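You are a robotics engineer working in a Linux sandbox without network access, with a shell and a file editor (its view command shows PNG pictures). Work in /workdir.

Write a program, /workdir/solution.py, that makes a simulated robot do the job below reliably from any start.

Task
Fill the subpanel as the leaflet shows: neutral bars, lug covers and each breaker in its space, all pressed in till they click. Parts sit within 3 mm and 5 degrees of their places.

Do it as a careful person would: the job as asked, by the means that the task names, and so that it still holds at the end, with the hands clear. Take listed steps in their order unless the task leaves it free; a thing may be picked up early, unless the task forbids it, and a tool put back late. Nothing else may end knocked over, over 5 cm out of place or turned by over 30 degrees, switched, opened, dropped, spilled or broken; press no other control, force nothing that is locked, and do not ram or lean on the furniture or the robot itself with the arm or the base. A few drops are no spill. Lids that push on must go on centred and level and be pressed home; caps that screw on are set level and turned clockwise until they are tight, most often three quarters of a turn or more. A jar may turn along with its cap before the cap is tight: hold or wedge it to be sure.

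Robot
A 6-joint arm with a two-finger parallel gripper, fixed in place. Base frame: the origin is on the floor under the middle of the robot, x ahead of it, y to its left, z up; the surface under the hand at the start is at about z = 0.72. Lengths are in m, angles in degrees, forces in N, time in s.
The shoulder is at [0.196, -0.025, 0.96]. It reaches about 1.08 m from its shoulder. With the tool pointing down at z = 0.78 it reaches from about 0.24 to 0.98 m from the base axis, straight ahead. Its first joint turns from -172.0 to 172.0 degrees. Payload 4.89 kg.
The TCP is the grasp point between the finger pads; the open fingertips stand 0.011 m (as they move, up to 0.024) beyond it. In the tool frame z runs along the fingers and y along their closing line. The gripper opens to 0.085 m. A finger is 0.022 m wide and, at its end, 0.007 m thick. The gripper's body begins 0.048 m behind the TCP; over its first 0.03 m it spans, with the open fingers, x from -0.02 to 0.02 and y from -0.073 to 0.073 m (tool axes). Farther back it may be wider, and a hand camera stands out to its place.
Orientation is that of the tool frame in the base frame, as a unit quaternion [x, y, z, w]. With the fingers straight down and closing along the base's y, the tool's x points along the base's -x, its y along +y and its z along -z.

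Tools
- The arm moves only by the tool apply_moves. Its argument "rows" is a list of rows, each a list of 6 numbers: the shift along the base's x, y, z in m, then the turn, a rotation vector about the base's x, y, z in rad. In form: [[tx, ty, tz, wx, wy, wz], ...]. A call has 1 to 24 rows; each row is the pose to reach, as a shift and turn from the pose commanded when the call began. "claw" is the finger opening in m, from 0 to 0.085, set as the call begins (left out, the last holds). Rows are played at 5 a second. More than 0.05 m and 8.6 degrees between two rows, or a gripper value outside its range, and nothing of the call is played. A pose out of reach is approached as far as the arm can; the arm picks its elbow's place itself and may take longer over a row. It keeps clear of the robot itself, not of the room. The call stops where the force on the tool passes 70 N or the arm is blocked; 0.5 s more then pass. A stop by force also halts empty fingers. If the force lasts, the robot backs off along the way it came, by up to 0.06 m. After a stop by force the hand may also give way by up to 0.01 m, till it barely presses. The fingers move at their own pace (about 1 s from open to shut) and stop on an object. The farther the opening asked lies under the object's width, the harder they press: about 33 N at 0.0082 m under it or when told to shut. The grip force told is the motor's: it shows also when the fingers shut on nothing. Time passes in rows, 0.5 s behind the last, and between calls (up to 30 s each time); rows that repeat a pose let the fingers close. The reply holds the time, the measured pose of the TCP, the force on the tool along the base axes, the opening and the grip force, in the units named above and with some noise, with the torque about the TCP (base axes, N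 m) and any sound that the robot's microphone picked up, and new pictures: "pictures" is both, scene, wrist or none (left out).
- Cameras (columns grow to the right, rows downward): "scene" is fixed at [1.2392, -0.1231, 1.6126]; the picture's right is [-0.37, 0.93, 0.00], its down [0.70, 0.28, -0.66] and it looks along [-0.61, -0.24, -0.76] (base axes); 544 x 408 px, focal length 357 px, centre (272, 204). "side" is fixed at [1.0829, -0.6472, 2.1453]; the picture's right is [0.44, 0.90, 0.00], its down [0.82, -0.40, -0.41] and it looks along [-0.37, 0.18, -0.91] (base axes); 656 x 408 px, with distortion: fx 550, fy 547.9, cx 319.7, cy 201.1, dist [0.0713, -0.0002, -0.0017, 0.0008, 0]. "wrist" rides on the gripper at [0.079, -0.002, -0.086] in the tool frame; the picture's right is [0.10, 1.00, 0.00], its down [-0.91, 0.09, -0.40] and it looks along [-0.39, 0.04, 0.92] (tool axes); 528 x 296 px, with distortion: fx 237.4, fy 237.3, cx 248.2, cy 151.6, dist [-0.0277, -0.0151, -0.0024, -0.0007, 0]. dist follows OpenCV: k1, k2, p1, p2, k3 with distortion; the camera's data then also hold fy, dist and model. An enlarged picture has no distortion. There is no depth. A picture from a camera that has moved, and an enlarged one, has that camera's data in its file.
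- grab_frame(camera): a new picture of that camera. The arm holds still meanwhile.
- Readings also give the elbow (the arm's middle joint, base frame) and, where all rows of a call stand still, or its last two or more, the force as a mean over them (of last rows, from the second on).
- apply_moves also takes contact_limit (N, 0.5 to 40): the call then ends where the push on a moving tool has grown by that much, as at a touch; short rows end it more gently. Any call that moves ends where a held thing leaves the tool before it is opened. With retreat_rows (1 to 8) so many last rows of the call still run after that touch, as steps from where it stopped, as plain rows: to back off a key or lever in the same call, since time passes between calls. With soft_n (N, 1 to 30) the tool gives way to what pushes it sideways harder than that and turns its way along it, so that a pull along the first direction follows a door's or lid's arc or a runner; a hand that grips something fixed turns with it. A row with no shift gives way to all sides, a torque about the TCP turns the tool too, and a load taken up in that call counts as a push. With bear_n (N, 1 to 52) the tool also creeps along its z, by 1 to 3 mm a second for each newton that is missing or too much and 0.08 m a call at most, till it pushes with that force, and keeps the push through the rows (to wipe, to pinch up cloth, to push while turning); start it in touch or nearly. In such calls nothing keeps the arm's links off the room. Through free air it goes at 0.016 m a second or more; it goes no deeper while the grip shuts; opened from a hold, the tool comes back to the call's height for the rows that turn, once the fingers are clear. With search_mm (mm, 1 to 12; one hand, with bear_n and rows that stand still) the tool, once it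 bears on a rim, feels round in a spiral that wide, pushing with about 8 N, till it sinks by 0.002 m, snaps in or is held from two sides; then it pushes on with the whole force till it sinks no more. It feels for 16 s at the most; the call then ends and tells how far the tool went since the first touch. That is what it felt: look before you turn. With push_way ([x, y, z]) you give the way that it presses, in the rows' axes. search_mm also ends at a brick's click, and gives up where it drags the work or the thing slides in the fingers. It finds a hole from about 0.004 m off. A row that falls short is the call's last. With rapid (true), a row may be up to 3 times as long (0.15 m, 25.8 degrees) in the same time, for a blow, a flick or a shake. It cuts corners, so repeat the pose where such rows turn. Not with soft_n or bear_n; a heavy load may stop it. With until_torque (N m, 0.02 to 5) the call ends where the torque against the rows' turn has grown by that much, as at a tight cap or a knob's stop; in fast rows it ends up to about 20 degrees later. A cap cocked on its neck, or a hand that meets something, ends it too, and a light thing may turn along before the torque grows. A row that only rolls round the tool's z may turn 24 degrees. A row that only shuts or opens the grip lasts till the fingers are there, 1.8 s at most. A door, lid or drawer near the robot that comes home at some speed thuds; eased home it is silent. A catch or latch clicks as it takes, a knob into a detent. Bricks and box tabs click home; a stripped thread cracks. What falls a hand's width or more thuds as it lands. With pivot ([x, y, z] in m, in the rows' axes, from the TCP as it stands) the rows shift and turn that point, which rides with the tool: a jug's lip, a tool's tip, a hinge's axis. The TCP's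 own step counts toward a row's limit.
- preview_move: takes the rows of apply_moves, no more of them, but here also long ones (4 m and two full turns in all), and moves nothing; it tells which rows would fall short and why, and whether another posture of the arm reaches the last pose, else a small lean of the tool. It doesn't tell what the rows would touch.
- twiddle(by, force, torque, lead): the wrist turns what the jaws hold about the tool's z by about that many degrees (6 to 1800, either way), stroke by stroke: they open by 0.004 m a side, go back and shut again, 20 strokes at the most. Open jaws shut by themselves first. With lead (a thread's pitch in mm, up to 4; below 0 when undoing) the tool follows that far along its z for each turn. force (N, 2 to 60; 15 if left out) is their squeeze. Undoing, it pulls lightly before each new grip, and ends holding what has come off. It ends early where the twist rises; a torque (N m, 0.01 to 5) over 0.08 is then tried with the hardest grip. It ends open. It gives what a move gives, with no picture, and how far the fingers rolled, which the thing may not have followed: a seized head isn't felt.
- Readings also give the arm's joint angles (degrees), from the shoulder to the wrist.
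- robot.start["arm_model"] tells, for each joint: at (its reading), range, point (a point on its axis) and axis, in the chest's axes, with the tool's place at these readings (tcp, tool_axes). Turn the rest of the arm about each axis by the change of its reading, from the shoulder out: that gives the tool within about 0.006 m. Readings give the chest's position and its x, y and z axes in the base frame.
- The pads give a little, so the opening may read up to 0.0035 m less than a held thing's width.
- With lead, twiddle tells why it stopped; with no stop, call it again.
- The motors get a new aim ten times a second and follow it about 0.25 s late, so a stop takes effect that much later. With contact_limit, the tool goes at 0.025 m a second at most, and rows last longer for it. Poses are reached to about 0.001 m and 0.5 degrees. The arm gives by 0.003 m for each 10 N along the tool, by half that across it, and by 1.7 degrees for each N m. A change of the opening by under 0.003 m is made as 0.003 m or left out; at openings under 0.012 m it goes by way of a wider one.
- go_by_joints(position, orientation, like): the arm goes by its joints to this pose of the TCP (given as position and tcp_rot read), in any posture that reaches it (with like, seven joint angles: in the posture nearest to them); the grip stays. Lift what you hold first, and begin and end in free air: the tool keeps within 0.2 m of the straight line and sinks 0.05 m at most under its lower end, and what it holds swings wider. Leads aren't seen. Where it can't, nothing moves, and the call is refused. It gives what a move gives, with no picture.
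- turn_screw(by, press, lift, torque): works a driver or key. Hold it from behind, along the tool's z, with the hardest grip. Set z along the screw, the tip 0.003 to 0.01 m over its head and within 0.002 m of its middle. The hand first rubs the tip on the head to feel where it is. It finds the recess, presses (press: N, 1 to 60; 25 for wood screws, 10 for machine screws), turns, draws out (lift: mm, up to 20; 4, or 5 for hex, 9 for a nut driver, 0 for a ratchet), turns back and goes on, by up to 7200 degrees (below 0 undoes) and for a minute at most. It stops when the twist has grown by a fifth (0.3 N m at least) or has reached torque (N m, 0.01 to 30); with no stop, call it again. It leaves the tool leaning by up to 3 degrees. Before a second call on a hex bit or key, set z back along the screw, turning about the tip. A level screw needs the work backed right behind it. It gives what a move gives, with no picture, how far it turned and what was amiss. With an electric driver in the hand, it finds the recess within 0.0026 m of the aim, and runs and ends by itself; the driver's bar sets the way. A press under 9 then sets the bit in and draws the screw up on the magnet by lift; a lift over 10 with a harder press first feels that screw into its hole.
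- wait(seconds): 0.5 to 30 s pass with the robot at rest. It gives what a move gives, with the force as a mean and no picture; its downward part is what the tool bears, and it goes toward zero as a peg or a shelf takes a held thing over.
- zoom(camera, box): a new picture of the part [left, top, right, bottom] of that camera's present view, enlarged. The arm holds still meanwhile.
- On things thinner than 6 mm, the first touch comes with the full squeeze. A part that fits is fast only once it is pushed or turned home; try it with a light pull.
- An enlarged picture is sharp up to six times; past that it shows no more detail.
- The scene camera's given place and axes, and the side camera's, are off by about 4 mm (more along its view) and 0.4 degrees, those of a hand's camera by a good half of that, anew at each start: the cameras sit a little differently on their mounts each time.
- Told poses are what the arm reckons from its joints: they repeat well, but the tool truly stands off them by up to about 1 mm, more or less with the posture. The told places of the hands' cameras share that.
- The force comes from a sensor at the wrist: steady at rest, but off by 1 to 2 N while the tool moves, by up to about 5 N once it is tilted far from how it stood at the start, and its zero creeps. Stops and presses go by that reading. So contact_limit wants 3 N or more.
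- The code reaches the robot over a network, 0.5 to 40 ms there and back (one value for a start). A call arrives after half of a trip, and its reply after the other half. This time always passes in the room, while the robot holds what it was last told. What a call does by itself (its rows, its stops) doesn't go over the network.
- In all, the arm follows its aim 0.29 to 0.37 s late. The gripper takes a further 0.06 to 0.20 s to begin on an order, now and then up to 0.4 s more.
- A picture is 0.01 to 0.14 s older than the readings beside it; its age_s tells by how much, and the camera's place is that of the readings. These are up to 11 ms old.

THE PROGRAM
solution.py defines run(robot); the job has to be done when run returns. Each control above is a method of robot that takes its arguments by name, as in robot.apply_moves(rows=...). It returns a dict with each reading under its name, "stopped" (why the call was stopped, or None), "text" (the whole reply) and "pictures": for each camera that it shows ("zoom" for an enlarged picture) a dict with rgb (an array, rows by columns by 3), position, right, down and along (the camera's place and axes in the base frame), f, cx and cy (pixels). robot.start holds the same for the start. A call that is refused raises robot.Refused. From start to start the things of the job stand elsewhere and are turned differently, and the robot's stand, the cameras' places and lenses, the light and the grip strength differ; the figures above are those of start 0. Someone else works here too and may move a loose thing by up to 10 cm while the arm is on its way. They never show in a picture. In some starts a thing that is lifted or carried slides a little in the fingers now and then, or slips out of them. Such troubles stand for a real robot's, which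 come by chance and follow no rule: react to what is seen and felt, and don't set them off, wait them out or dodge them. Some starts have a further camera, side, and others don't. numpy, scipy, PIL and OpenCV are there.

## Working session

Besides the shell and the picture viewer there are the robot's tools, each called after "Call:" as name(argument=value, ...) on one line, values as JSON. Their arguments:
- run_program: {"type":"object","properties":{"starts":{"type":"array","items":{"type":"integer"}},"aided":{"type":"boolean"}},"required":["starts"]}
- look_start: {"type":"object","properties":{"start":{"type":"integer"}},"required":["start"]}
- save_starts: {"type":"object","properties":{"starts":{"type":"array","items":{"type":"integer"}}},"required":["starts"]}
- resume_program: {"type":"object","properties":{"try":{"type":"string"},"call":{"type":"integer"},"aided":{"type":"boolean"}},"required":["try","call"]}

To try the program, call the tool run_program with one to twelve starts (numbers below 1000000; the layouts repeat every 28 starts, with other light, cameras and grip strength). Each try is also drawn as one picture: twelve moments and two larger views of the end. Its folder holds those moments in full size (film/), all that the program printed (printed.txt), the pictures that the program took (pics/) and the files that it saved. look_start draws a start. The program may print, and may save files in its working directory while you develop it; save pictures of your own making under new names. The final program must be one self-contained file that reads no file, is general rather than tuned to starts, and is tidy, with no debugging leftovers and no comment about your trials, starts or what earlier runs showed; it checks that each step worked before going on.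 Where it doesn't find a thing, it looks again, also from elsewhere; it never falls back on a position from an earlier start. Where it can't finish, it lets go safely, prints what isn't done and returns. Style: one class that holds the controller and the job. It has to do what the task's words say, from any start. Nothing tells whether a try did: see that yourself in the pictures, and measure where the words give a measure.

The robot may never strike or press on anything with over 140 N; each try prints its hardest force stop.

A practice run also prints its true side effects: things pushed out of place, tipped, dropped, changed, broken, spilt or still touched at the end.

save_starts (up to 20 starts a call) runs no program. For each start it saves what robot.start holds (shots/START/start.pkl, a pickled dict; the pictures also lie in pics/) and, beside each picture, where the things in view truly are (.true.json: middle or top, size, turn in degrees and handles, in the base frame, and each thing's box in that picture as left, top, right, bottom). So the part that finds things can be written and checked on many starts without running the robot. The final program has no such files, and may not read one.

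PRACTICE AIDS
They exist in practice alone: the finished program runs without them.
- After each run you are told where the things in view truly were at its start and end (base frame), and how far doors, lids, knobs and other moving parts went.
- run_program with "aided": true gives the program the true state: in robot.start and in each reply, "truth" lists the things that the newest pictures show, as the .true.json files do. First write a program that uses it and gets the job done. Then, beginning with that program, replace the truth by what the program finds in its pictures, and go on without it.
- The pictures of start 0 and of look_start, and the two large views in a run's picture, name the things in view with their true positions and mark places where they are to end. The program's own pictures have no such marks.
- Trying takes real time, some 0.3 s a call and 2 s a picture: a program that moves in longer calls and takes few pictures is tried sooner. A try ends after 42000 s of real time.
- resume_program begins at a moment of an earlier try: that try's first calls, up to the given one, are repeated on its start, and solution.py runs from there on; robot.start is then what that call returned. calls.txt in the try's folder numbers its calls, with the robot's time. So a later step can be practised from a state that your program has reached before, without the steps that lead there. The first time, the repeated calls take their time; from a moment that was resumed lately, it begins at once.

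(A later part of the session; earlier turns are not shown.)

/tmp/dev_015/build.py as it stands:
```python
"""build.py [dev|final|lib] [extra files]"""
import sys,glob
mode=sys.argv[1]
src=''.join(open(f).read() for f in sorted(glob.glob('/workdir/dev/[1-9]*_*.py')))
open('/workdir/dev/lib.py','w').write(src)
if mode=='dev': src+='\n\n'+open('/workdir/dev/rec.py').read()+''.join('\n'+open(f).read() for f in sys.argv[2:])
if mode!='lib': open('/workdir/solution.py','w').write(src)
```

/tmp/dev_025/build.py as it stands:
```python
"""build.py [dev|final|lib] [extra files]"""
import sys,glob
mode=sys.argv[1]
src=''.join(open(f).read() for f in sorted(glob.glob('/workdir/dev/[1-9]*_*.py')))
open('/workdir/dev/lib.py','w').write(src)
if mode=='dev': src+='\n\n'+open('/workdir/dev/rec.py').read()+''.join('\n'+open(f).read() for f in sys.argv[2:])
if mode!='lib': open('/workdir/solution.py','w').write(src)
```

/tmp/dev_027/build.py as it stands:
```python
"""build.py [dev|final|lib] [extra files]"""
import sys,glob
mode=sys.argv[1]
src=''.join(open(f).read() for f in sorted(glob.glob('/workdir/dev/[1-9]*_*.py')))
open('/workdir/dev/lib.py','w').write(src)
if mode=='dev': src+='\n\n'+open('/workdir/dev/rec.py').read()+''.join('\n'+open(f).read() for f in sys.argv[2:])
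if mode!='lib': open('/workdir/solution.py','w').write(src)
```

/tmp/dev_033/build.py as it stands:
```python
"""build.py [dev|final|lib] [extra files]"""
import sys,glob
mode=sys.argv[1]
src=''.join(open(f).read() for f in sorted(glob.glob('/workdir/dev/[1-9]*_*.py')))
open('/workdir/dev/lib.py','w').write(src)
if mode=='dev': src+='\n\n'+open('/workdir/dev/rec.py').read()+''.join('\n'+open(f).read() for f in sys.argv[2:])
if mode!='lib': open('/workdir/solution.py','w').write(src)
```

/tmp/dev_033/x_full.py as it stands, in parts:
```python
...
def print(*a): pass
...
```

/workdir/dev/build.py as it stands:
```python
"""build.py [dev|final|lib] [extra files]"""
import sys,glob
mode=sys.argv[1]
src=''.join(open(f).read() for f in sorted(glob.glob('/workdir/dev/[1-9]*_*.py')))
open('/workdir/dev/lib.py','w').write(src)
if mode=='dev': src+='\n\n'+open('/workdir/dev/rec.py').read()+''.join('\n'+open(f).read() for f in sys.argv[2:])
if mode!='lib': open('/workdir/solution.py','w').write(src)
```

```bash
cd /workdir && python3 dev/build.py final && wc solution.py && sed -n 1,560p solution.py
```

```text
  2183  14611 117355 solution.py
"""Fills the subpanel as its leaflet shows.

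The panel and the parts are found by fitting box models to the edges and colours of several
pictures. A part that does not stand upright is turned up by setting it down and gripping it anew.
Each part is measured in the hand, lowered into its seat and pressed until it clicks.

Poses are 4 x 4 matrices in the base frame, in metres. The tables of measures are in millimetres.
"""
import contextlib
import itertools
import re
from types import SimpleNamespace as Record

import cv2
import numpy as np
from scipy.spatial.transform import Rotation

MM = 0.001
X, Y, Z = np.eye(3)


# ---------------------------------------------------------------- geometry

def frame(rotation=np.eye(3), place=np.zeros(3)):
    """One pose, or a stack of poses, from rotations and places."""
    rotation, place = np.asarray(rotation, float), np.asarray(place, float)
    pose = np.zeros(np.broadcast_shapes(rotation.shape[:-2], place.shape[:-1]) + (4, 4))
    pose[..., :3, :3], pose[..., :3, 3], pose[..., 3, 3] = rotation, place, 1
    return pose


def shift(place):
    return frame(place=place)


def spin(vector):
    """Rotation matrices from rotation vectors."""
    return Rotation.from_rotvec(vector).as_matrix()


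def turn(axis, degrees):
    return spin(np.multiply.outer(np.radians(degrees), axis))


def spin_of(rotation):
    return Rotation.from_matrix(rotation).as_rotvec()


def angle_between(a, b):
    """The angle in degrees between the orientations of two poses."""
    trace = np.sum(a[..., :3, :3] * b[..., :3, :3], axis=(-1, -2))
    return np.degrees(np.arccos(np.clip((trace - 1) / 2, -1, 1)))


def length(vectors):
    return np.linalg.norm(vectors, axis=-1)


def unit(vectors):
    return vectors / np.maximum(length(vectors), 1e-12)[..., None]


def inverse(pose):
    return np.linalg.inv(pose)


def apply(pose, points):
    """Points carried by a pose; a stack of poses gives a stack of point sets."""
    points = np.asarray(points, float)
    if points.ndim == 1:
        return pose[..., :3, :3] @ points + pose[..., :3, 3]
    return points @ np.swapaxes(pose[..., :3, :3], -1, -2) + pose[..., None, :3, 3]


def swing(a, b):
    """The least rotation that takes the direction a to the direction b."""
    axis = np.cross(a, b)
    return spin(unit(axis) * np.arctan2(length(axis), a @ b))


def nudged(pose, step, pivot):
    """The pose after a shift step[:3] and a turn step[3:] about the pivot."""
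    rotation = spin(step[..., 3:6])
    return frame(rotation, pivot + step[..., :3] - rotation @ pivot) @ pose


def motion(a, b):
    """The shift and turn that lead from one pose to another, or to each of a stack."""
    return np.concatenate([b[..., :3, 3] - a[:3, 3], spin_of(b[..., :3, :3] @ a[:3, :3].T)], -1)


def corners(box):
    """The eight corners of a box given as rows of (low, high)."""
    return np.array(list(itertools.product(*box)))


def inside(points, boxes):
    points = points[:, None]
    return ((points > boxes[:, :, 0]) & (points < boxes[:, :, 1])).all(2).any(1)


def lies_over(point, box):
    """Whether a point lies within the first two rows of a box."""
    return all(low < at < high for at, (low, high) in zip(point[:2], box))


def hidden(points, eye, boxes, skin=0.4 * MM):
    """Which of the points have one of the boxes between them and the eye."""
    boxes = boxes[(np.diff(boxes)[..., 0] > 2 * skin).all(1)]
    ray = eye - points
    ray = 1 / np.where(abs(ray) < 1e-9, 1e-9, ray)
    enter, leave = 0.0, 1.0
    for axis in range(3):
        a = (boxes[:, axis, 0] + skin - points[:, axis, None]) * ray[:, axis, None]
        b = (boxes[:, axis, 1] - skin - points[:, axis, None]) * ray[:, axis, None]
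        enter, leave = np.maximum(enter, np.minimum(a, b)), np.minimum(leave, np.maximum(a, b))
    return (enter < leave).any(1)


# ---------------------------------------------------------------- shapes
# The panel's frame lies on the board under its middle: x along the row of spaces, y to the leaflet.

PITCH, SPACES, HOLE_PITCH = 25.4, 14, 10.5
PAN_TOP, BOARD_THICKNESS = 22.0, 15.0
BOARD_HEIGHT = 0.735  # roughly, in metres: a first guess for the cameras
LUGS = ((-140, 88, 39), (-65, 88, 39))
HOLDERS = ((-90, -92, 44), (90, -92, 44))
ENTRIES = {"bar": 5.6, "cover": 18.8, "breaker": 12.0}  # how far over its seat a part meets its guides
POLES = {"red": 1, "blue": 1, "white": 1, "orange": 2, "green": 2}


def block(x, y, half_x, half_y, low, high, colour=None):
    return ((x - half_x, x + half_x), (y - half_y, y + half_y), (low, high)), colour


def panel_design():
    blocks = [block(0, 0, 210.4, 128.2, 0, 4, "steel"), block(0, 0, 183.3, 44, 4, PAN_TOP, "black"),
              block(0, -51, 183.3, 7, 4, PAN_TOP, "black"),
              block(105, 89.1, 65.2, 23.2, 4, 4.2, "white"),
              block(0, -51.15, 178.1, 6.25, PAN_TOP, PAN_TOP + 0.15, "white")]
    for side in (-1, 1):
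        blocks += [block(side * 209.1, 0, 1.3, 128.2, 4, 68.6, "steel"),
                   block(0, side * 126.9, 210.4, 1.3, 4, 68.6, "steel"),
                   block(side * 180.65, 0, 2.65, 44, PAN_TOP, 32.2, "black"),
                   block(0, side * 41.35, 183.3, 2.65, PAN_TOP, 32.2, "black")]
        for x, y, z in HOLDERS:
            blocks += [block(x + side * 52.3, y, 2.2, 10.7, z, 49.6, "black"),
                       block(x, y + side * 8.45, 54.5, 2.25, z, 49.6, "black")]
    blocks += [block(x, y, 54.5, 10.7, 4, z, "black") for x, y, z in HOLDERS]
    blocks += [block(x, y, 17.6, 17.6, 4, 38.8, "black") for x, y, _ in LUGS]
    blocks += [block(x, y, 10.1, 10.1, 38.8, 55.3, "steel") for x, y, _ in LUGS]
    blocks += [block((k - 6.5) * PITCH, 23.1, 1.4, 9.8, PAN_TOP, 34, "brass") for k in range(SPACES)]
    return blocks, [((x, y, 57.8), Z, 4.25, "black") for x, y, _ in LUGS]


def board_design():
    """The board under the panel, with its corner brackets and the cleats beside the parts' slots."""
    blocks = [block(0, 0, 450, 170, -BOARD_THICKNESS, 0)]
    slots = [(283, 0, 28.5), (355.5, 0, 15.5), (414.5, 0, 15.5)] + [(x, -112, 15.5) for x in (271, 330, 389.5)]
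    for side, edge in itertools.product((-1, 1), repeat=2):
        blocks += [block(side * 217, edge * 111, 6, 30, 0, 13), block(side * 193, edge * 135, 30, 6, 0, 13)]
        blocks += [block(side * x + edge * half, y, 2, 20, 0, 5.5) for x, y, half in slots]
        blocks += [block(side * x, 105 + edge * 9, 5, 2, 0, 5.5) for x in (265, 345)]
    return np.array([box for box, _ in blocks], float)


def leaflet_design():
    """The sheet, from the middle of its lower edge, and the frames that are printed on it."""
    frames = [block(x, y, 50.25, 65.75, 0, 0.15, "white") for x in np.arange(-1.5, 2) * 100.5 for y in (70.5, 202)]
    return [block(0, 148.5, 210, 148.5, -5, 0, "white")] + frames, []


def breaker_design(colour):
    poles, case = POLES[colour], "white" if colour == "white" else "black"
    half = poles * PITCH / 2 - 0.3
    blocks = [block(0, 0, half, 38, 0, 41.6, case), block(0, 0, half, 22, 41.6, 57.3, case),
              block(0, -4, half - 5.9, 3.6, 57.3, 67, "black" if colour == "white" else colour),
              block(0, 0, half, 22, 57.3, 57.5, colour)]
    dots = [(((k - (poles - 1) / 2) * PITCH, -30, 43.4), Z, 3.6, "brass") for k in range(poles)]
    if colour == "white":
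        dots.append(((0, 12.5, 58.2), Z, 3.3, "yellow"))
    return blocks, dots


def bar_design():
    along = HOLE_PITCH * np.arange(-4, 5)
    holes = [((x, side * 6.05, 11), side * Y, 2.1, "black") for x in along for side in (-1, 1)]
    return [block(0, 0, 50, 6, 0, 18, "steel")], holes + [((x, 0, 19.6), Z, 2.7, "brass") for x in along]


def cover_design():
    walls = [block(side * 12, 0, 1.5, 13.5, 0, 19, "yellow") for side in (-1, 1)]
    walls += [block(0, side * 12, 13.5, 1.5, 0, 19, "yellow") for side in (-1, 1)]
    return walls + [block(0, 0, 13.5, 13.5, 19, 23, "yellow")], []


def spaced(low, high, step):
    count = max(1, round((high - low) / step))
    return low + (np.arange(count) + 0.5) * (high - low) / count


def creases(boxes, step):
    """Points and directions along the edges of a body made of boxes; a thin box is a print on it."""
    points, ways = [], []
    solids = boxes[(np.diff(boxes)[..., 0] > 1).all(1)]
    for box, axis in itertools.product(boxes, range(3)):
        thin = box[2, 1] - box[2, 0] < 1
        if thin and axis == 2:
            continue
        spans = [box[0], box[1], box[2, 1:] if thin else box[2]]
        spans[axis] = spaced(*box[axis], step)
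        line = np.array(list(itertools.product(*spans)))
        a, b = np.delete(np.eye(3), axis, 0) * 0.5
        filled = sum(inside(line + i * a + j * b, solids).astype(int) for i in (-1, 1) for j in (-1, 1))
        line = line[filled == 2 if thin else filled % 2 == 1]
        points.append(line)
        ways.append(np.tile(np.eye(3)[axis], (len(line), 1)))
    return np.vstack(points), np.vstack(ways)


def faces(boxes, colours, step):
    """Points on the outer faces of a body made of boxes, with their normals and colours."""
    points, normals, paints = [], [], []
    for (box, colour), axis, side in itertools.product(zip(boxes, colours), range(3), (0, 1)):
        if box[2, 1] - box[2, 0] < 1 and (axis, side) != (2, 1):
            continue
        spans = [spaced(*span, step) for span in box]
        spans[axis] = box[axis, side:side + 1]
        normal = np.eye(3)[axis] * (2 * side - 1)
        grid = np.array(list(itertools.product(*spans)))
        grid = grid[~inside(grid + 0.1 * normal, boxes)]
        points += list(grid)
        normals += [normal] * len(grid)
        paints += [colour] * len(grid)
    return np.array(points), np.array(normals), np.array(paints)


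def make_shape(kind, scale):
    """The model of a thing: its boxes, points on its edges and coloured points on its faces."""
    designs = {"panel": panel_design, "leaflet": leaflet_design, "bar": bar_design, "cover": cover_design}
    blocks, dots = designs[kind]() if kind in designs else breaker_design(kind)
    step = {"panel": 6.0, "leaflet": 12.0, "bar": 2.5, "cover": 2.0}.get(kind, 3.0)
    boxes = np.array([box for box, _ in blocks], float)
    edges, ways = creases(boxes, step)
    if kind == "cover" or kind in POLES:
        top = boxes[-1:] if kind == "cover" else boxes[1:2]
        seam, along = creases(top, step)
        keep = (seam[:, 2] == top[0, 2, 0]) & ((along[:, 1] == 1) | (kind == "cover"))
        edges, ways = np.vstack([edges, seam[keep]]), np.vstack([ways, along[keep]])
    skin, normals, paints = faces(boxes, [colour for _, colour in blocks], 2 * step)
    for centre, normal, radius, colour in dots:
        spokes = turn(normal, np.arange(0, 360, 60)) @ X
        edges, ways = np.vstack([edges, centre + radius * spokes]), np.vstack([ways, np.cross(normal, spokes)])
        bare = length(skin - centre) > radius + 1.2
        skin, normals = np.vstack([skin[bare], centre]), np.vstack([normals[bare], normal])
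        paints = np.append(paints[bare], colour)
    size = scale * MM
    bounds = size * np.stack([boxes[:, :, 0].min(0), boxes[:, :, 1].max(0)], 1)
    return Record(kind=kind, size=size, boxes=boxes * size, bounds=bounds, centre=bounds.mean(1), step=step * size,
                  edges=edges * size, ways=ways, skin=skin * size, normals=normals, paints=paints,
                  main_paints=sorted({blocks[0][1], blocks[-1][1]}))


# ---------------------------------------------------------------- pictures

def make_view(picture, camera=None):
    """A picture without distortion, with its camera's pose and the maps that the fitting uses."""
    rgb = np.asarray(picture["rgb"], np.float32)
    axes = np.array([picture["right"], picture["down"], picture["along"]]).T
    return Record(log=np.log(cv2.GaussianBlur(rgb, (0, 0), 0.7) + 25),
                  pose=frame(spin(spin_of(axes)), picture["position"]), camera=camera, f=picture["f"],
                  centre=np.array([picture["cx"], picture["cy"]]) - 0.5,
                  extent=np.array(rgb.shape[1::-1]), blinds=[], fields={}, fresh=np.ones(rgb.shape[:2], np.float32))


def project(view, points):
    local = (points - view.pose[:3, 3]) @ view.pose[:3, :3]
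    return view.centre + view.f * local[..., :2] / np.maximum(local[..., 2:], 0.01)


def in_picture(view, pixels, border=3):
    return ((pixels > border) & (pixels < view.extent - 1 - border)).all(-1)


def pixels_per_metre(view, point):
    return view.f / max((point - view.pose[:3, 3]) @ view.pose[:3, 2], 0.05)


def sample(image, pixels):
    grid = np.asarray(pixels, np.float32).reshape(-1, pixels.shape[-2], 2)
    values = cv2.remap(image, grid, None, cv2.INTER_LINEAR, borderMode=cv2.BORDER_REPLICATE)
    return values.reshape(pixels.shape[:-1] + image.shape[2:])


def plane_grid(pose, xs, ys, height=0.0):
    """The points of a grid on a plane of the pose, by rows of y."""
    x, y = np.meshgrid(xs, ys)
    return apply(pose, np.stack([x, y, np.full_like(x, height)], -1))


def in_sight(view, points, others=(), border=3):
    """Which points lie in the picture, with neither the hand nor another body in front of them."""
    seen, eye = in_picture(view, project(view, points), border), view.pose[:3, 3]
    if not seen.any():
        return seen
    middle = points[seen].mean(0)
    reach, ray = length(points[seen] - middle).max(), eye - middle
    for pose, boxes in itertools.chain(view.blinds, others):
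        offsets = apply(pose, boxes.mean(2)) - middle
        along = np.clip(offsets @ ray / (ray @ ray), 0, 1)
        near = length(offsets - along[:, None] * ray) < reach + length(np.diff(boxes)[..., 0]) / 2
        if near.any():
            back = inverse(pose)
            seen[seen] = ~hidden(apply(back, points[seen]), apply(back, eye), boxes[near])
    return seen


def seen_edges(view, shape, pose, others=()):
    eye = apply(inverse(pose), view.pose[:3, 3])
    seen = in_sight(view, apply(pose, shape.edges), others)
    seen &= abs(np.sum(unit(eye - shape.edges) * shape.ways, 1)) < 0.96
    seen[seen] = ~hidden(shape.edges[seen], eye, shape.boxes, 0.15 * MM)
    return np.flatnonzero(seen)


def seen_skin(view, shape, pose, others=()):
    eye = apply(inverse(pose), view.pose[:3, 3])
    seen = np.sum(unit(eye - shape.skin) * shape.normals, 1) > 0.25
    seen[seen] = in_sight(view, apply(pose, shape.skin[seen]), others)
    seen[seen] = ~hidden(shape.skin[seen], eye, shape.boxes, 0.15 * MM)
    return np.flatnonzero(seen)


def edge_pixels(view, shape, pose, chosen):
    """The chosen edge points in the base frame and in the picture, and the edges' normals there."""
    points = apply(pose, shape.edges[chosen])
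    pixels = project(view, points)
    along = unit(project(view, points + MM * shape.ways[chosen] @ pose[:3, :3].T) - pixels)
    return points, pixels, along[:, ::-1] * [1, -1]


def nearest_edges(view, pixels, normals, reach):
    """How far along each normal the likeliest edge lies, in pixels, and how clear it is (0 to 1)."""
    steps = np.arange(-reach - 1.5, reach + 1.6, 0.5)
    line = pixels[:, None] + steps[:, None] * normals[:, None]
    aside = (normals[:, ::-1] * [1.5, -1.5])[:, None]
    profile = (sample(view.log, line - aside) + sample(view.log, line) + sample(view.log, line + aside)) / 3
    slope = length(profile[:, 2:] - profile[:, :-2])
    before, at, after, steps = slope[:, :-2], slope[:, 1:-1], slope[:, 2:], steps[2:-2]
    merit = ((at >= before) & (at > after)) * np.sqrt(np.minimum(at, 0.2)) * np.exp(-(steps / reach) ** 2)
    best = np.arange(len(pixels)), merit.argmax(1)
    bend = np.minimum(before[best] - 2 * at[best] + after[best], -1e-6)
    offsets = steps[best[1]] + np.clip(0.25 * (before[best] - after[best]) / bend, -0.5, 0.5)
    return offsets, (merit[best] > 0) * np.clip((at[best] - 0.02) / 0.08, 0, 1)


def strike_edges(mask, view, thing, others):
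    """Clears a mask of the picture along the edges of a thing."""
    chosen = seen_edges(view, thing.shape, thing.pose, others)
    points, stretch = thing.shape.edges[chosen], 0.6 * thing.shape.step * thing.shape.ways[chosen]
    strokes = project(view, apply(thing.pose, np.stack([points - stretch, points + stretch], 1)))
    width = 3 + 1.5 * MM * min(pixels_per_metre(view, thing.pose[:3, 3]), view.f / 0.15)
    cv2.polylines(mask, list(np.rint(strokes).astype(np.int32)), False, 0, int(width))


def edge_field(image):
    """The edges of a picture as vectors at twice their normals' angle; a clear edge has length 1."""
    sharp = image - cv2.GaussianBlur(image, (0, 0), 3)
    gx, gy = (cv2.Sobel(sharp, cv2.CV_32F, *order) / 8 for order in ((1, 0), (0, 1)))
    xx, yy, xy = (cv2.transform(product, np.ones((1, 3))) for product in (gx * gx, gy * gy, gx * gy))
    power = xx + yy
    return np.dstack([xx - yy, 2 * xy]) / (cv2.dilate(power, np.ones((5, 5))) + 0.03 ** 2)[..., None]


def doubled(normals):
    return np.stack([normals[..., 0] ** 2 - normals[..., 1] ** 2, 2 * normals[..., 0] * normals[..., 1]], -1)


def splat(spots, values, half, blur):
    """A square stencil that holds the values at the spots, which are given in cells from its middle."""
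    bins = [np.arange(-half, half + 2) - 0.5] * 2
    stencil = np.histogram2d(spots[:, 1], spots[:, 0], bins, weights=values)[0]
    return cv2.GaussianBlur(stencil.astype(np.float32), (0, 0), blur)


def find_panel(view, shape, near, reach):
    """The best match of the panel's shades and edges around a point of the board: merit and pose."""
    cell, half = 4 * MM, 70
    xs, ys = (np.arange(-reach - half * cell, reach + half * cell, cell) + at for at in near[:2])
    middle, eye = near + PAN_TOP * shape.size * Z, view.pose[:3, 3]
    height, level = near[2], middle[2]
    pixels = project(view, plane_grid(np.eye(4), xs, ys, level))
    flat = sample(cv2.GaussianBlur(view.log, (0, 0), 0.35 * cell * pixels_per_metre(view, middle)), pixels)
    grey, field = flat[..., 2].copy(), edge_field(flat) * in_picture(view, pixels)[..., None]
    usable = in_picture(view, pixels[half:-half, half:-half], 20)
    shades = np.select([shape.paints == "white", shape.paints == "steel"], [1.0, 0.6], 0.0)
    best = (-1.0, None)
    for yaws in (np.arange(0, 360, 3.0), np.arange(-3, 3.1, 0.5)):
        if best[1] is not None:
            middle, yaws = best[1][:3, 3], yaws + np.degrees(spin_of(best[1][:3, :3])[2])
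        ray = eye - middle

        def cast(points):
            return (points[:, :2] - np.outer(points[:, 2], ray[:2] / ray[2])) / cell

        for rotation in turn(Z, yaws):
            pose, far = frame(rotation, (height - level) * Z), ray @ rotation
            facing = np.maximum(shape.normals @ unit(far), 0) * ~hidden(shape.skin, far, shape.boxes)
            weight, shade = (splat(cast(apply(pose, shape.skin)), w, half, 1.2) for w in (facing, facing * shades))
            match = cv2.matchTemplate(grey, shade / np.maximum(weight, 1e-6), cv2.TM_CCOEFF_NORMED,
                                      mask=(weight > 0.04).astype(np.float32))
            seen = ~hidden(shape.edges, far, shape.boxes)
            ways = -doubled(unit(cast(shape.ways[seen] @ rotation.T))) / seen.sum()
            lines = np.dstack([splat(cast(apply(pose, shape.edges[seen])), w, half, 0.8) for w in ways.T])
            match = np.clip(np.nan_to_num(match), 0, 1) * cv2.matchTemplate(field, lines, cv2.TM_CCORR) * usable
            row, column = np.unravel_index(match.argmax(), match.shape)
            if match[row, column] > best[0]:
                best = match[row, column], frame(rotation, [xs[column + half], ys[row + half], height])
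    return best


# ---------------------------------------------------------------- fitting

EDGE_DOUBT = 1.5 * MM


def blurred_field(view, blur):
    """The edge field, smoothed by about so many pixels."""
    level = int(np.clip(round(np.log2(blur)), 0, 4))
    if level not in view.fields:
        sigma = 2.0 ** level
        view.fields[level] = cv2.GaussianBlur(edge_field(view.log), (0, 0), sigma) * np.float32(1.4 * sigma)
    return view.fields[level]


def climb(merit, pose, pivot, spread, rounds, count=160):
    """Searches the poses around one for the highest merit, by drawing ever closer round the best."""
    random = np.random.default_rng(0)
    mean, cover = np.zeros(6), np.diag(np.square(spread) + 1e-12) if np.ndim(spread) == 1 else spread
    best = mean
    for _ in range(rounds):
        steps = mean + random.standard_normal((count, 6)) @ np.linalg.cholesky(cover).T
        steps[:2] = best, mean
        elite = steps[np.argsort(-merit(nudged(pose, steps, pivot)))[:count // 10]]
        cover = 0.25 * cover + 0.75 * (elite - mean).T @ (elite - mean) / len(elite)
        best, mean = elite[0], elite.mean(0)
    return nudged(pose, best, pivot)


def edge_merit(shape, pose, views, blur, others=(), most=120):
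    """A function that rates stacks of poses near this one by how well their edges show."""
    terms = []
    for view in views:
        chosen = seen_edges(view, shape, pose, others)
        if len(chosen) > 5:
            stride = 1 + len(chosen) // most
            points, _, normals = edge_pixels(view, shape, pose, chosen[::stride])
            field = blurred_field(view, blur * pixels_per_metre(view, points.mean(0)))
            terms.append((view, field, shape.edges[chosen[::stride]], doubled(normals), stride))
    total = max(1, sum(len(term[2]) * term[4] for term in terms))

    def merit(poses):
        rating = np.zeros(len(poses))
        for view, field, points, ways, weight in terms:
            match = np.sum(sample(field, project(view, apply(poses, points))) * ways, -1)
            rating += weight * np.minimum(match, 1).sum(-1)
        return rating / total
    return merit


def edge_equations(view, shape, pose, reach, others=()):
    """For each edge point in sight: where it is, which way and how far it should move, and a weight."""
    chosen = seen_edges(view, shape, pose, others)
    if len(chosen) < 3:
        return np.zeros((0, 3)), np.zeros((0, 3)), np.zeros(0), np.zeros(0)
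    points, pixels, normals = edge_pixels(view, shape, pose, chosen)
    density = view.f / ((points - view.pose[:3, 3]) @ view.pose[:3, 2])
    span = max(2, round(reach * np.median(density)))
    offsets, clarity = nearest_edges(view, pixels, normals, span)
    ways = np.column_stack([normals, -np.sum(normals * (pixels - view.centre), 1) / view.f]) @ view.pose[:3, :3].T
    weights = clarity / (1 + (offsets / (0.3 * span)) ** 2) / (1 + (1.5 / MM / density) ** 2)
    return points, ways, offsets / density, weights


def refine(shape, pose, views, reaches, others=(), freedom=np.eye(6), expected=None):
    """Draws a pose onto the edges in the pictures; freedom's columns are the motions allowed.

    With an expected pose, their lengths tell how far from it the thing is likely to be.
    """
    middle = shift(shape.centre)
    for reach in reaches:
        pivot = apply(pose, shape.centre)
        points, ways, gaps, weights = map(np.concatenate, zip(*(
            edge_equations(view, shape, pose, reach * MM, others) for view in views)))
        rows = np.hstack([ways, np.cross(points - pivot, ways)]) @ freedom
        normal = rows.T * weights @ rows + freedom.T @ np.diag([0.3] * 3 + [0.3 * 0.02 ** 2] * 3) @ freedom
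        right = rows.T @ (weights * gaps)
        if expected is not None:
            normal += EDGE_DOUBT ** 2 * np.eye(len(right))
            right += EDGE_DOUBT ** 2 * np.linalg.pinv(freedom) @ motion(pose @ middle, expected @ middle)
        pose = nudged(pose, freedom @ np.linalg.solve(normal, right), pivot)
    return pose


def edge_support(shape, pose, views, others=()):
    """The share of the edges in sight that the pictures show in their place, and their number.

    Where a picture's edges are known to belong to something else, they count neither way.
    """
    found = []
    for view in views:
        chosen = seen_edges(view, shape, pose, others)
        if len(chosen) >= 3:
            points, pixels, normals = edge_pixels(view, shape, pose, chosen)
            slack = np.hypot(0.8, 0.6 * MM * pixels_per_metre(view, points.mean(0)))
            offsets, clarity = nearest_edges(view, pixels, normals, max(2, round(1.5 * slack)))
            field = sample(blurred_field(view, 1), pixels + offsets[:, None] * normals)
            aligned = np.sum(unit(field) * doubled(normals), 1) > 0.7
            shown = aligned * np.minimum(2 * clarity, 1) * np.exp(-(offsets / slack) ** 4)
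            found.append(shown[sample(view.fresh, pixels) > 0.5])
    found = np.concatenate(found) if found else np.zeros(0)
    return found.sum() / max(len(found), 1), len(found)


def adjust(pose, scale, views, reaches, mount, height=None):
    """Fits the panel's pose and scale, and the camera's error on its mount, to pictures of the panel.

    height is the panel's height where that is known by touch.
    """
    doubt = np.array([0.02, 0.02, 0.02 if height is None else 1e-6, 0.1, 0.05] + [0.0015] * 3 + [0.0025] * 3)
    for reach in reaches:
        shape, normal, right = make_shape("panel", scale), np.diag((2 * MM / doubt) ** 2), np.zeros(11)
        right[2] = 0 if height is None else normal[2, 2] * (height - pose[2, 3])
        right[5:] = -normal[5:, 5:] @ np.r_[mount[:3, 3], spin_of(mount[:3, :3])]
        for view in views:
            points, ways, gaps, weights = edge_equations(view, shape, pose, reach * MM)
            arms, axes = points - pose[:3, 3], view.pose[:3, :3]
            rows = np.column_stack([ways, np.cross(arms, ways)[:, 2], np.sum(arms * ways, 1),
                                    -ways @ axes, -np.cross(points - view.pose[:3, 3], ways) @ axes])
            normal, right = normal + rows.T * weights @ rows, right + rows.T @ (weights * gaps)
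        step = np.linalg.solve(normal, right)
        pose, scale = nudged(pose, np.r_[step[:3], 0, 0, step[3]], pose[:3, 3]), scale * (1 + step[4])
        change = frame(spin(step[8:]), step[5:8])
        mount = mount @ change
        for view in views:
            view.pose = view.pose @ change
    return pose, scale, mount


# ---------------------------------------------------------------- colours and parts
# A tint is (red less green, blue less green, brightness) in logarithms, against the panel's grey floor.

TINTS = {"black": ((0.04, -0.025, -0.32), (0.035, 0.042, 0.35)),
         "white": ((0.02, -0.05, 0.68), (0.045, 0.055, 0.28)),
         "yellow": ((0.1, -0.88, 0.35), (0.1, 0.28, 0.4)),
         "orange": ((0.55, -0.6, 0.15), (0.15, 0.3, 0.35)),
         "red": ((0.8, -0.03, -0.05), (0.24, 0.25, 0.35)),
         "blue": ((-0.22, 0.37, 0.0), (0.14, 0.12, 0.35)),
         "green": ((-0.52, -0.47, -0.1), (0.2, 0.2, 0.4))}
SHADED_TINT = ((0.15, -0.14, -0.5), (0.06, 0.07, 0.4))
```

```bash
cd /workdir && awk 'length>120' solution.py | wc -l; (python3 -m pyflakes solution.py 2>&1 | head); grep -n -i -E "open\(|np\.load|pickle|imwrite|truth|trial|start [0-9]|debug|TODO" solution.py | head -20; python3 - <<'E'
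import ast,re
src=open('/workdir/solution.py').read()
t=ast.parse(src)
names=[]
for n in ast.walk(t):
    if isinstance(n,(ast.FunctionDef,ast.ClassDef)): names.append(n.name)
for n in t.body:
    if isinstance(n,ast.Assign):
        for x in n.targets:
            for y in ast.walk(x):
                if isinstance(y,ast.Name): names.append(y.id)
print([n for n in set(names) if len(re.findall(r'\b'+n+r'\b',src))<2])
print([n.name for n in t.body if isinstance(n,ast.ClassDef)])
E
grep -n "def drag" -A 75 solution.py | head -150
```

```text
0
python3.13: No module named pyflakes
['run', '__init__']
['Job']
1878:    def drag(self, part, touch, way):
1879-        """Sets a fingertip on a part and draws it along in short strokes, for as long as the part follows."""
1880-        hold = inverse(part.pose) @ touch.tool
1881-        if not self.approach(part, touch.tool, touch.opening):
1882-            return
1883-        self.drags.append(self.place_of(part))
1884-        above, below = (shift(rise * MM * Z) @ part.pose @ hold for rise in (6, -8))
1885-        if self.obstructed(above) or not self.slide(below, MM, contact_limit=3.5):
1886-            raise RuntimeError("the fingertip did not meet the part where it should")
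1887-        tip, strokes = apply(inverse(self.tool) @ part.pose, touch.spot), round(length(way) / STROKE)
1888-        for _ in range(strokes):
1889-            self.slide(shift(way / strokes) @ self.aim, 1.5 * MM, bear_n=6, push_way=[0, 0, -1])
1890-            drawn = shift(apply(self.tool, tip) - apply(part.pose, touch.spot)) @ part.pose
1891-            found = self.look_at(part, drawn, np.diag([4 * MM] * 3 + [0.05, 0.05, 0.15])[:, [0, 1, 5, 2, 3, 4]])
1892-            part.pose = found.pose
1893-            if found.support < 0.35 or length((apply(self.tool, tip) - apply(part.pose, touch.spot))[:2]) > STROKE:
1894-                break
1895-        self.lift_clear()
1896-        self.forget(part)
1897-        self.astray = self.place_of(part)
1898-
1899-    def pick(self, take):
1900-        """Takes a part as planned; tells whether it was still in its place."""
1901-        part = take.part
1902-        if not self.approach(part, part.pose @ take.hold, take.opening):
1903-            return False
1904-        tool = part.pose @ take.hold
1905-        if self.slide(tool, contact_limit=7) and length(motion(self.tool, tool)[:3]) > 3 * MM:
1906-            raise RuntimeError("the fingers met something on their way to the part")
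1907-        self.set_claw(0)
1908-        if self.reading["width"] < 5 * MM:
1909-            self.mirages.append(self.place_of(part))
1910-        if abs(self.reading["width"] - take.width) > 3 * MM:
1911-            self.set_claw(take.opening)
1912-            raise RuntimeError("the fingers did not close on the part")
1913-        self.held, self.astray, part.grip, part.width = part, None, inverse(take.hold), take.width
1914-        self.slide(self.way_out(tool, part.shape, part.pose)[-1], 0.01)
1915-        self.measure_grip()
1916-        self.misses.pop()
1917-        return True
1918-
1919-    def measure_grip(self):
1920-        """Measures how the held part sits between the pads."""
1921-        part, tool = self.held, self.tool
1922-        pose = tool @ part.grip
1923-        freedom = np.kron(np.eye(2), tool[:3, :3])[:, [0, 2, 4, 1, 5]] * [0.7 * MM, 2 * MM, 0.025, 0.7 * MM, 0.01]
1924-        views = self.pictures("wrist", apply(pose, corners(part.shape.bounds + [-0.01, 0.01])))
1925-        found = refit(part.shape, pose, views, self.palette, self.bodies(), freedom)
1926-        if found.support < 0.4 or abs(self.reading["width"] - part.width) > 3 * MM:
1927-            raise RuntimeError("the part does not sit in the fingers as it should")
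1928-        part.grip = inverse(tool) @ found.pose
1929-
1930-    def carry(self, goal, stops=()):
1931-        """Brings the held part over a goal."""
1932-        self.travel(self.way_out(self.holding_at(goal), self.held.shape, goal)[-1], stops)
1933-        self.measure_grip()
1934-
1935-    def lane_to(self, goal):
1936-        """Tool poses that lead the held part toward a seat along the open middle of the panel.
1937-
1938-        A bar stays askew till it is over its holder: no finger could get it out of the gap beside that.
1939-        """
1940-        (here, _, _), (x, y, _) = apply(inverse(self.panel), [self.tool[:3, 3], goal[:3, 3]])
1941-        fixed = [(self.panel, self.shape("panel"))] + [(seat.pose, seat.shape) for seat in self.seats if seat.filled]
1942-        rise = max(pose[2, 3] + shape.bounds[2, 1] for pose, shape in fixed) + ROOMY - goal[2, 3]
1943-        ways = np.array([(np.clip(here, -0.28, 0.28) - x, -y, rise), (0, -y, rise), (0, 0, rise)])
1944-        poses = shift(ways @ self.panel[:3, :3].T) @ goal
1945-        if self.held.shape.kind != "bar":
1946-            return self.holding_at(poses[:2])
1947-        lanes = {skew: self.holding_at(poses @ frame(turn(Z, skew))) for skew in range(-60, 61, 20)}
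1948-        return lanes[min(lanes, key=lambda skew: self.arm_costs(lanes[skew][1:], self.no_go()).sum() - abs(skew) / 10)]
1949-
1950-    def opening_for(self, goal):
1951-        """The opening with which the held part can be let go just over a goal."""
1952-        take = Record(part=self.held, hold=inverse(self.held.grip), width=self.held.width)
1953-        solids = make_solids(self.bodies())
```

```bash
cd /workdir && cp solution.py /tmp/solution_035.py && md5sum solution.py
```

```text
5833dd7b4d79fa6e9bd45775780e2520  solution.py
```

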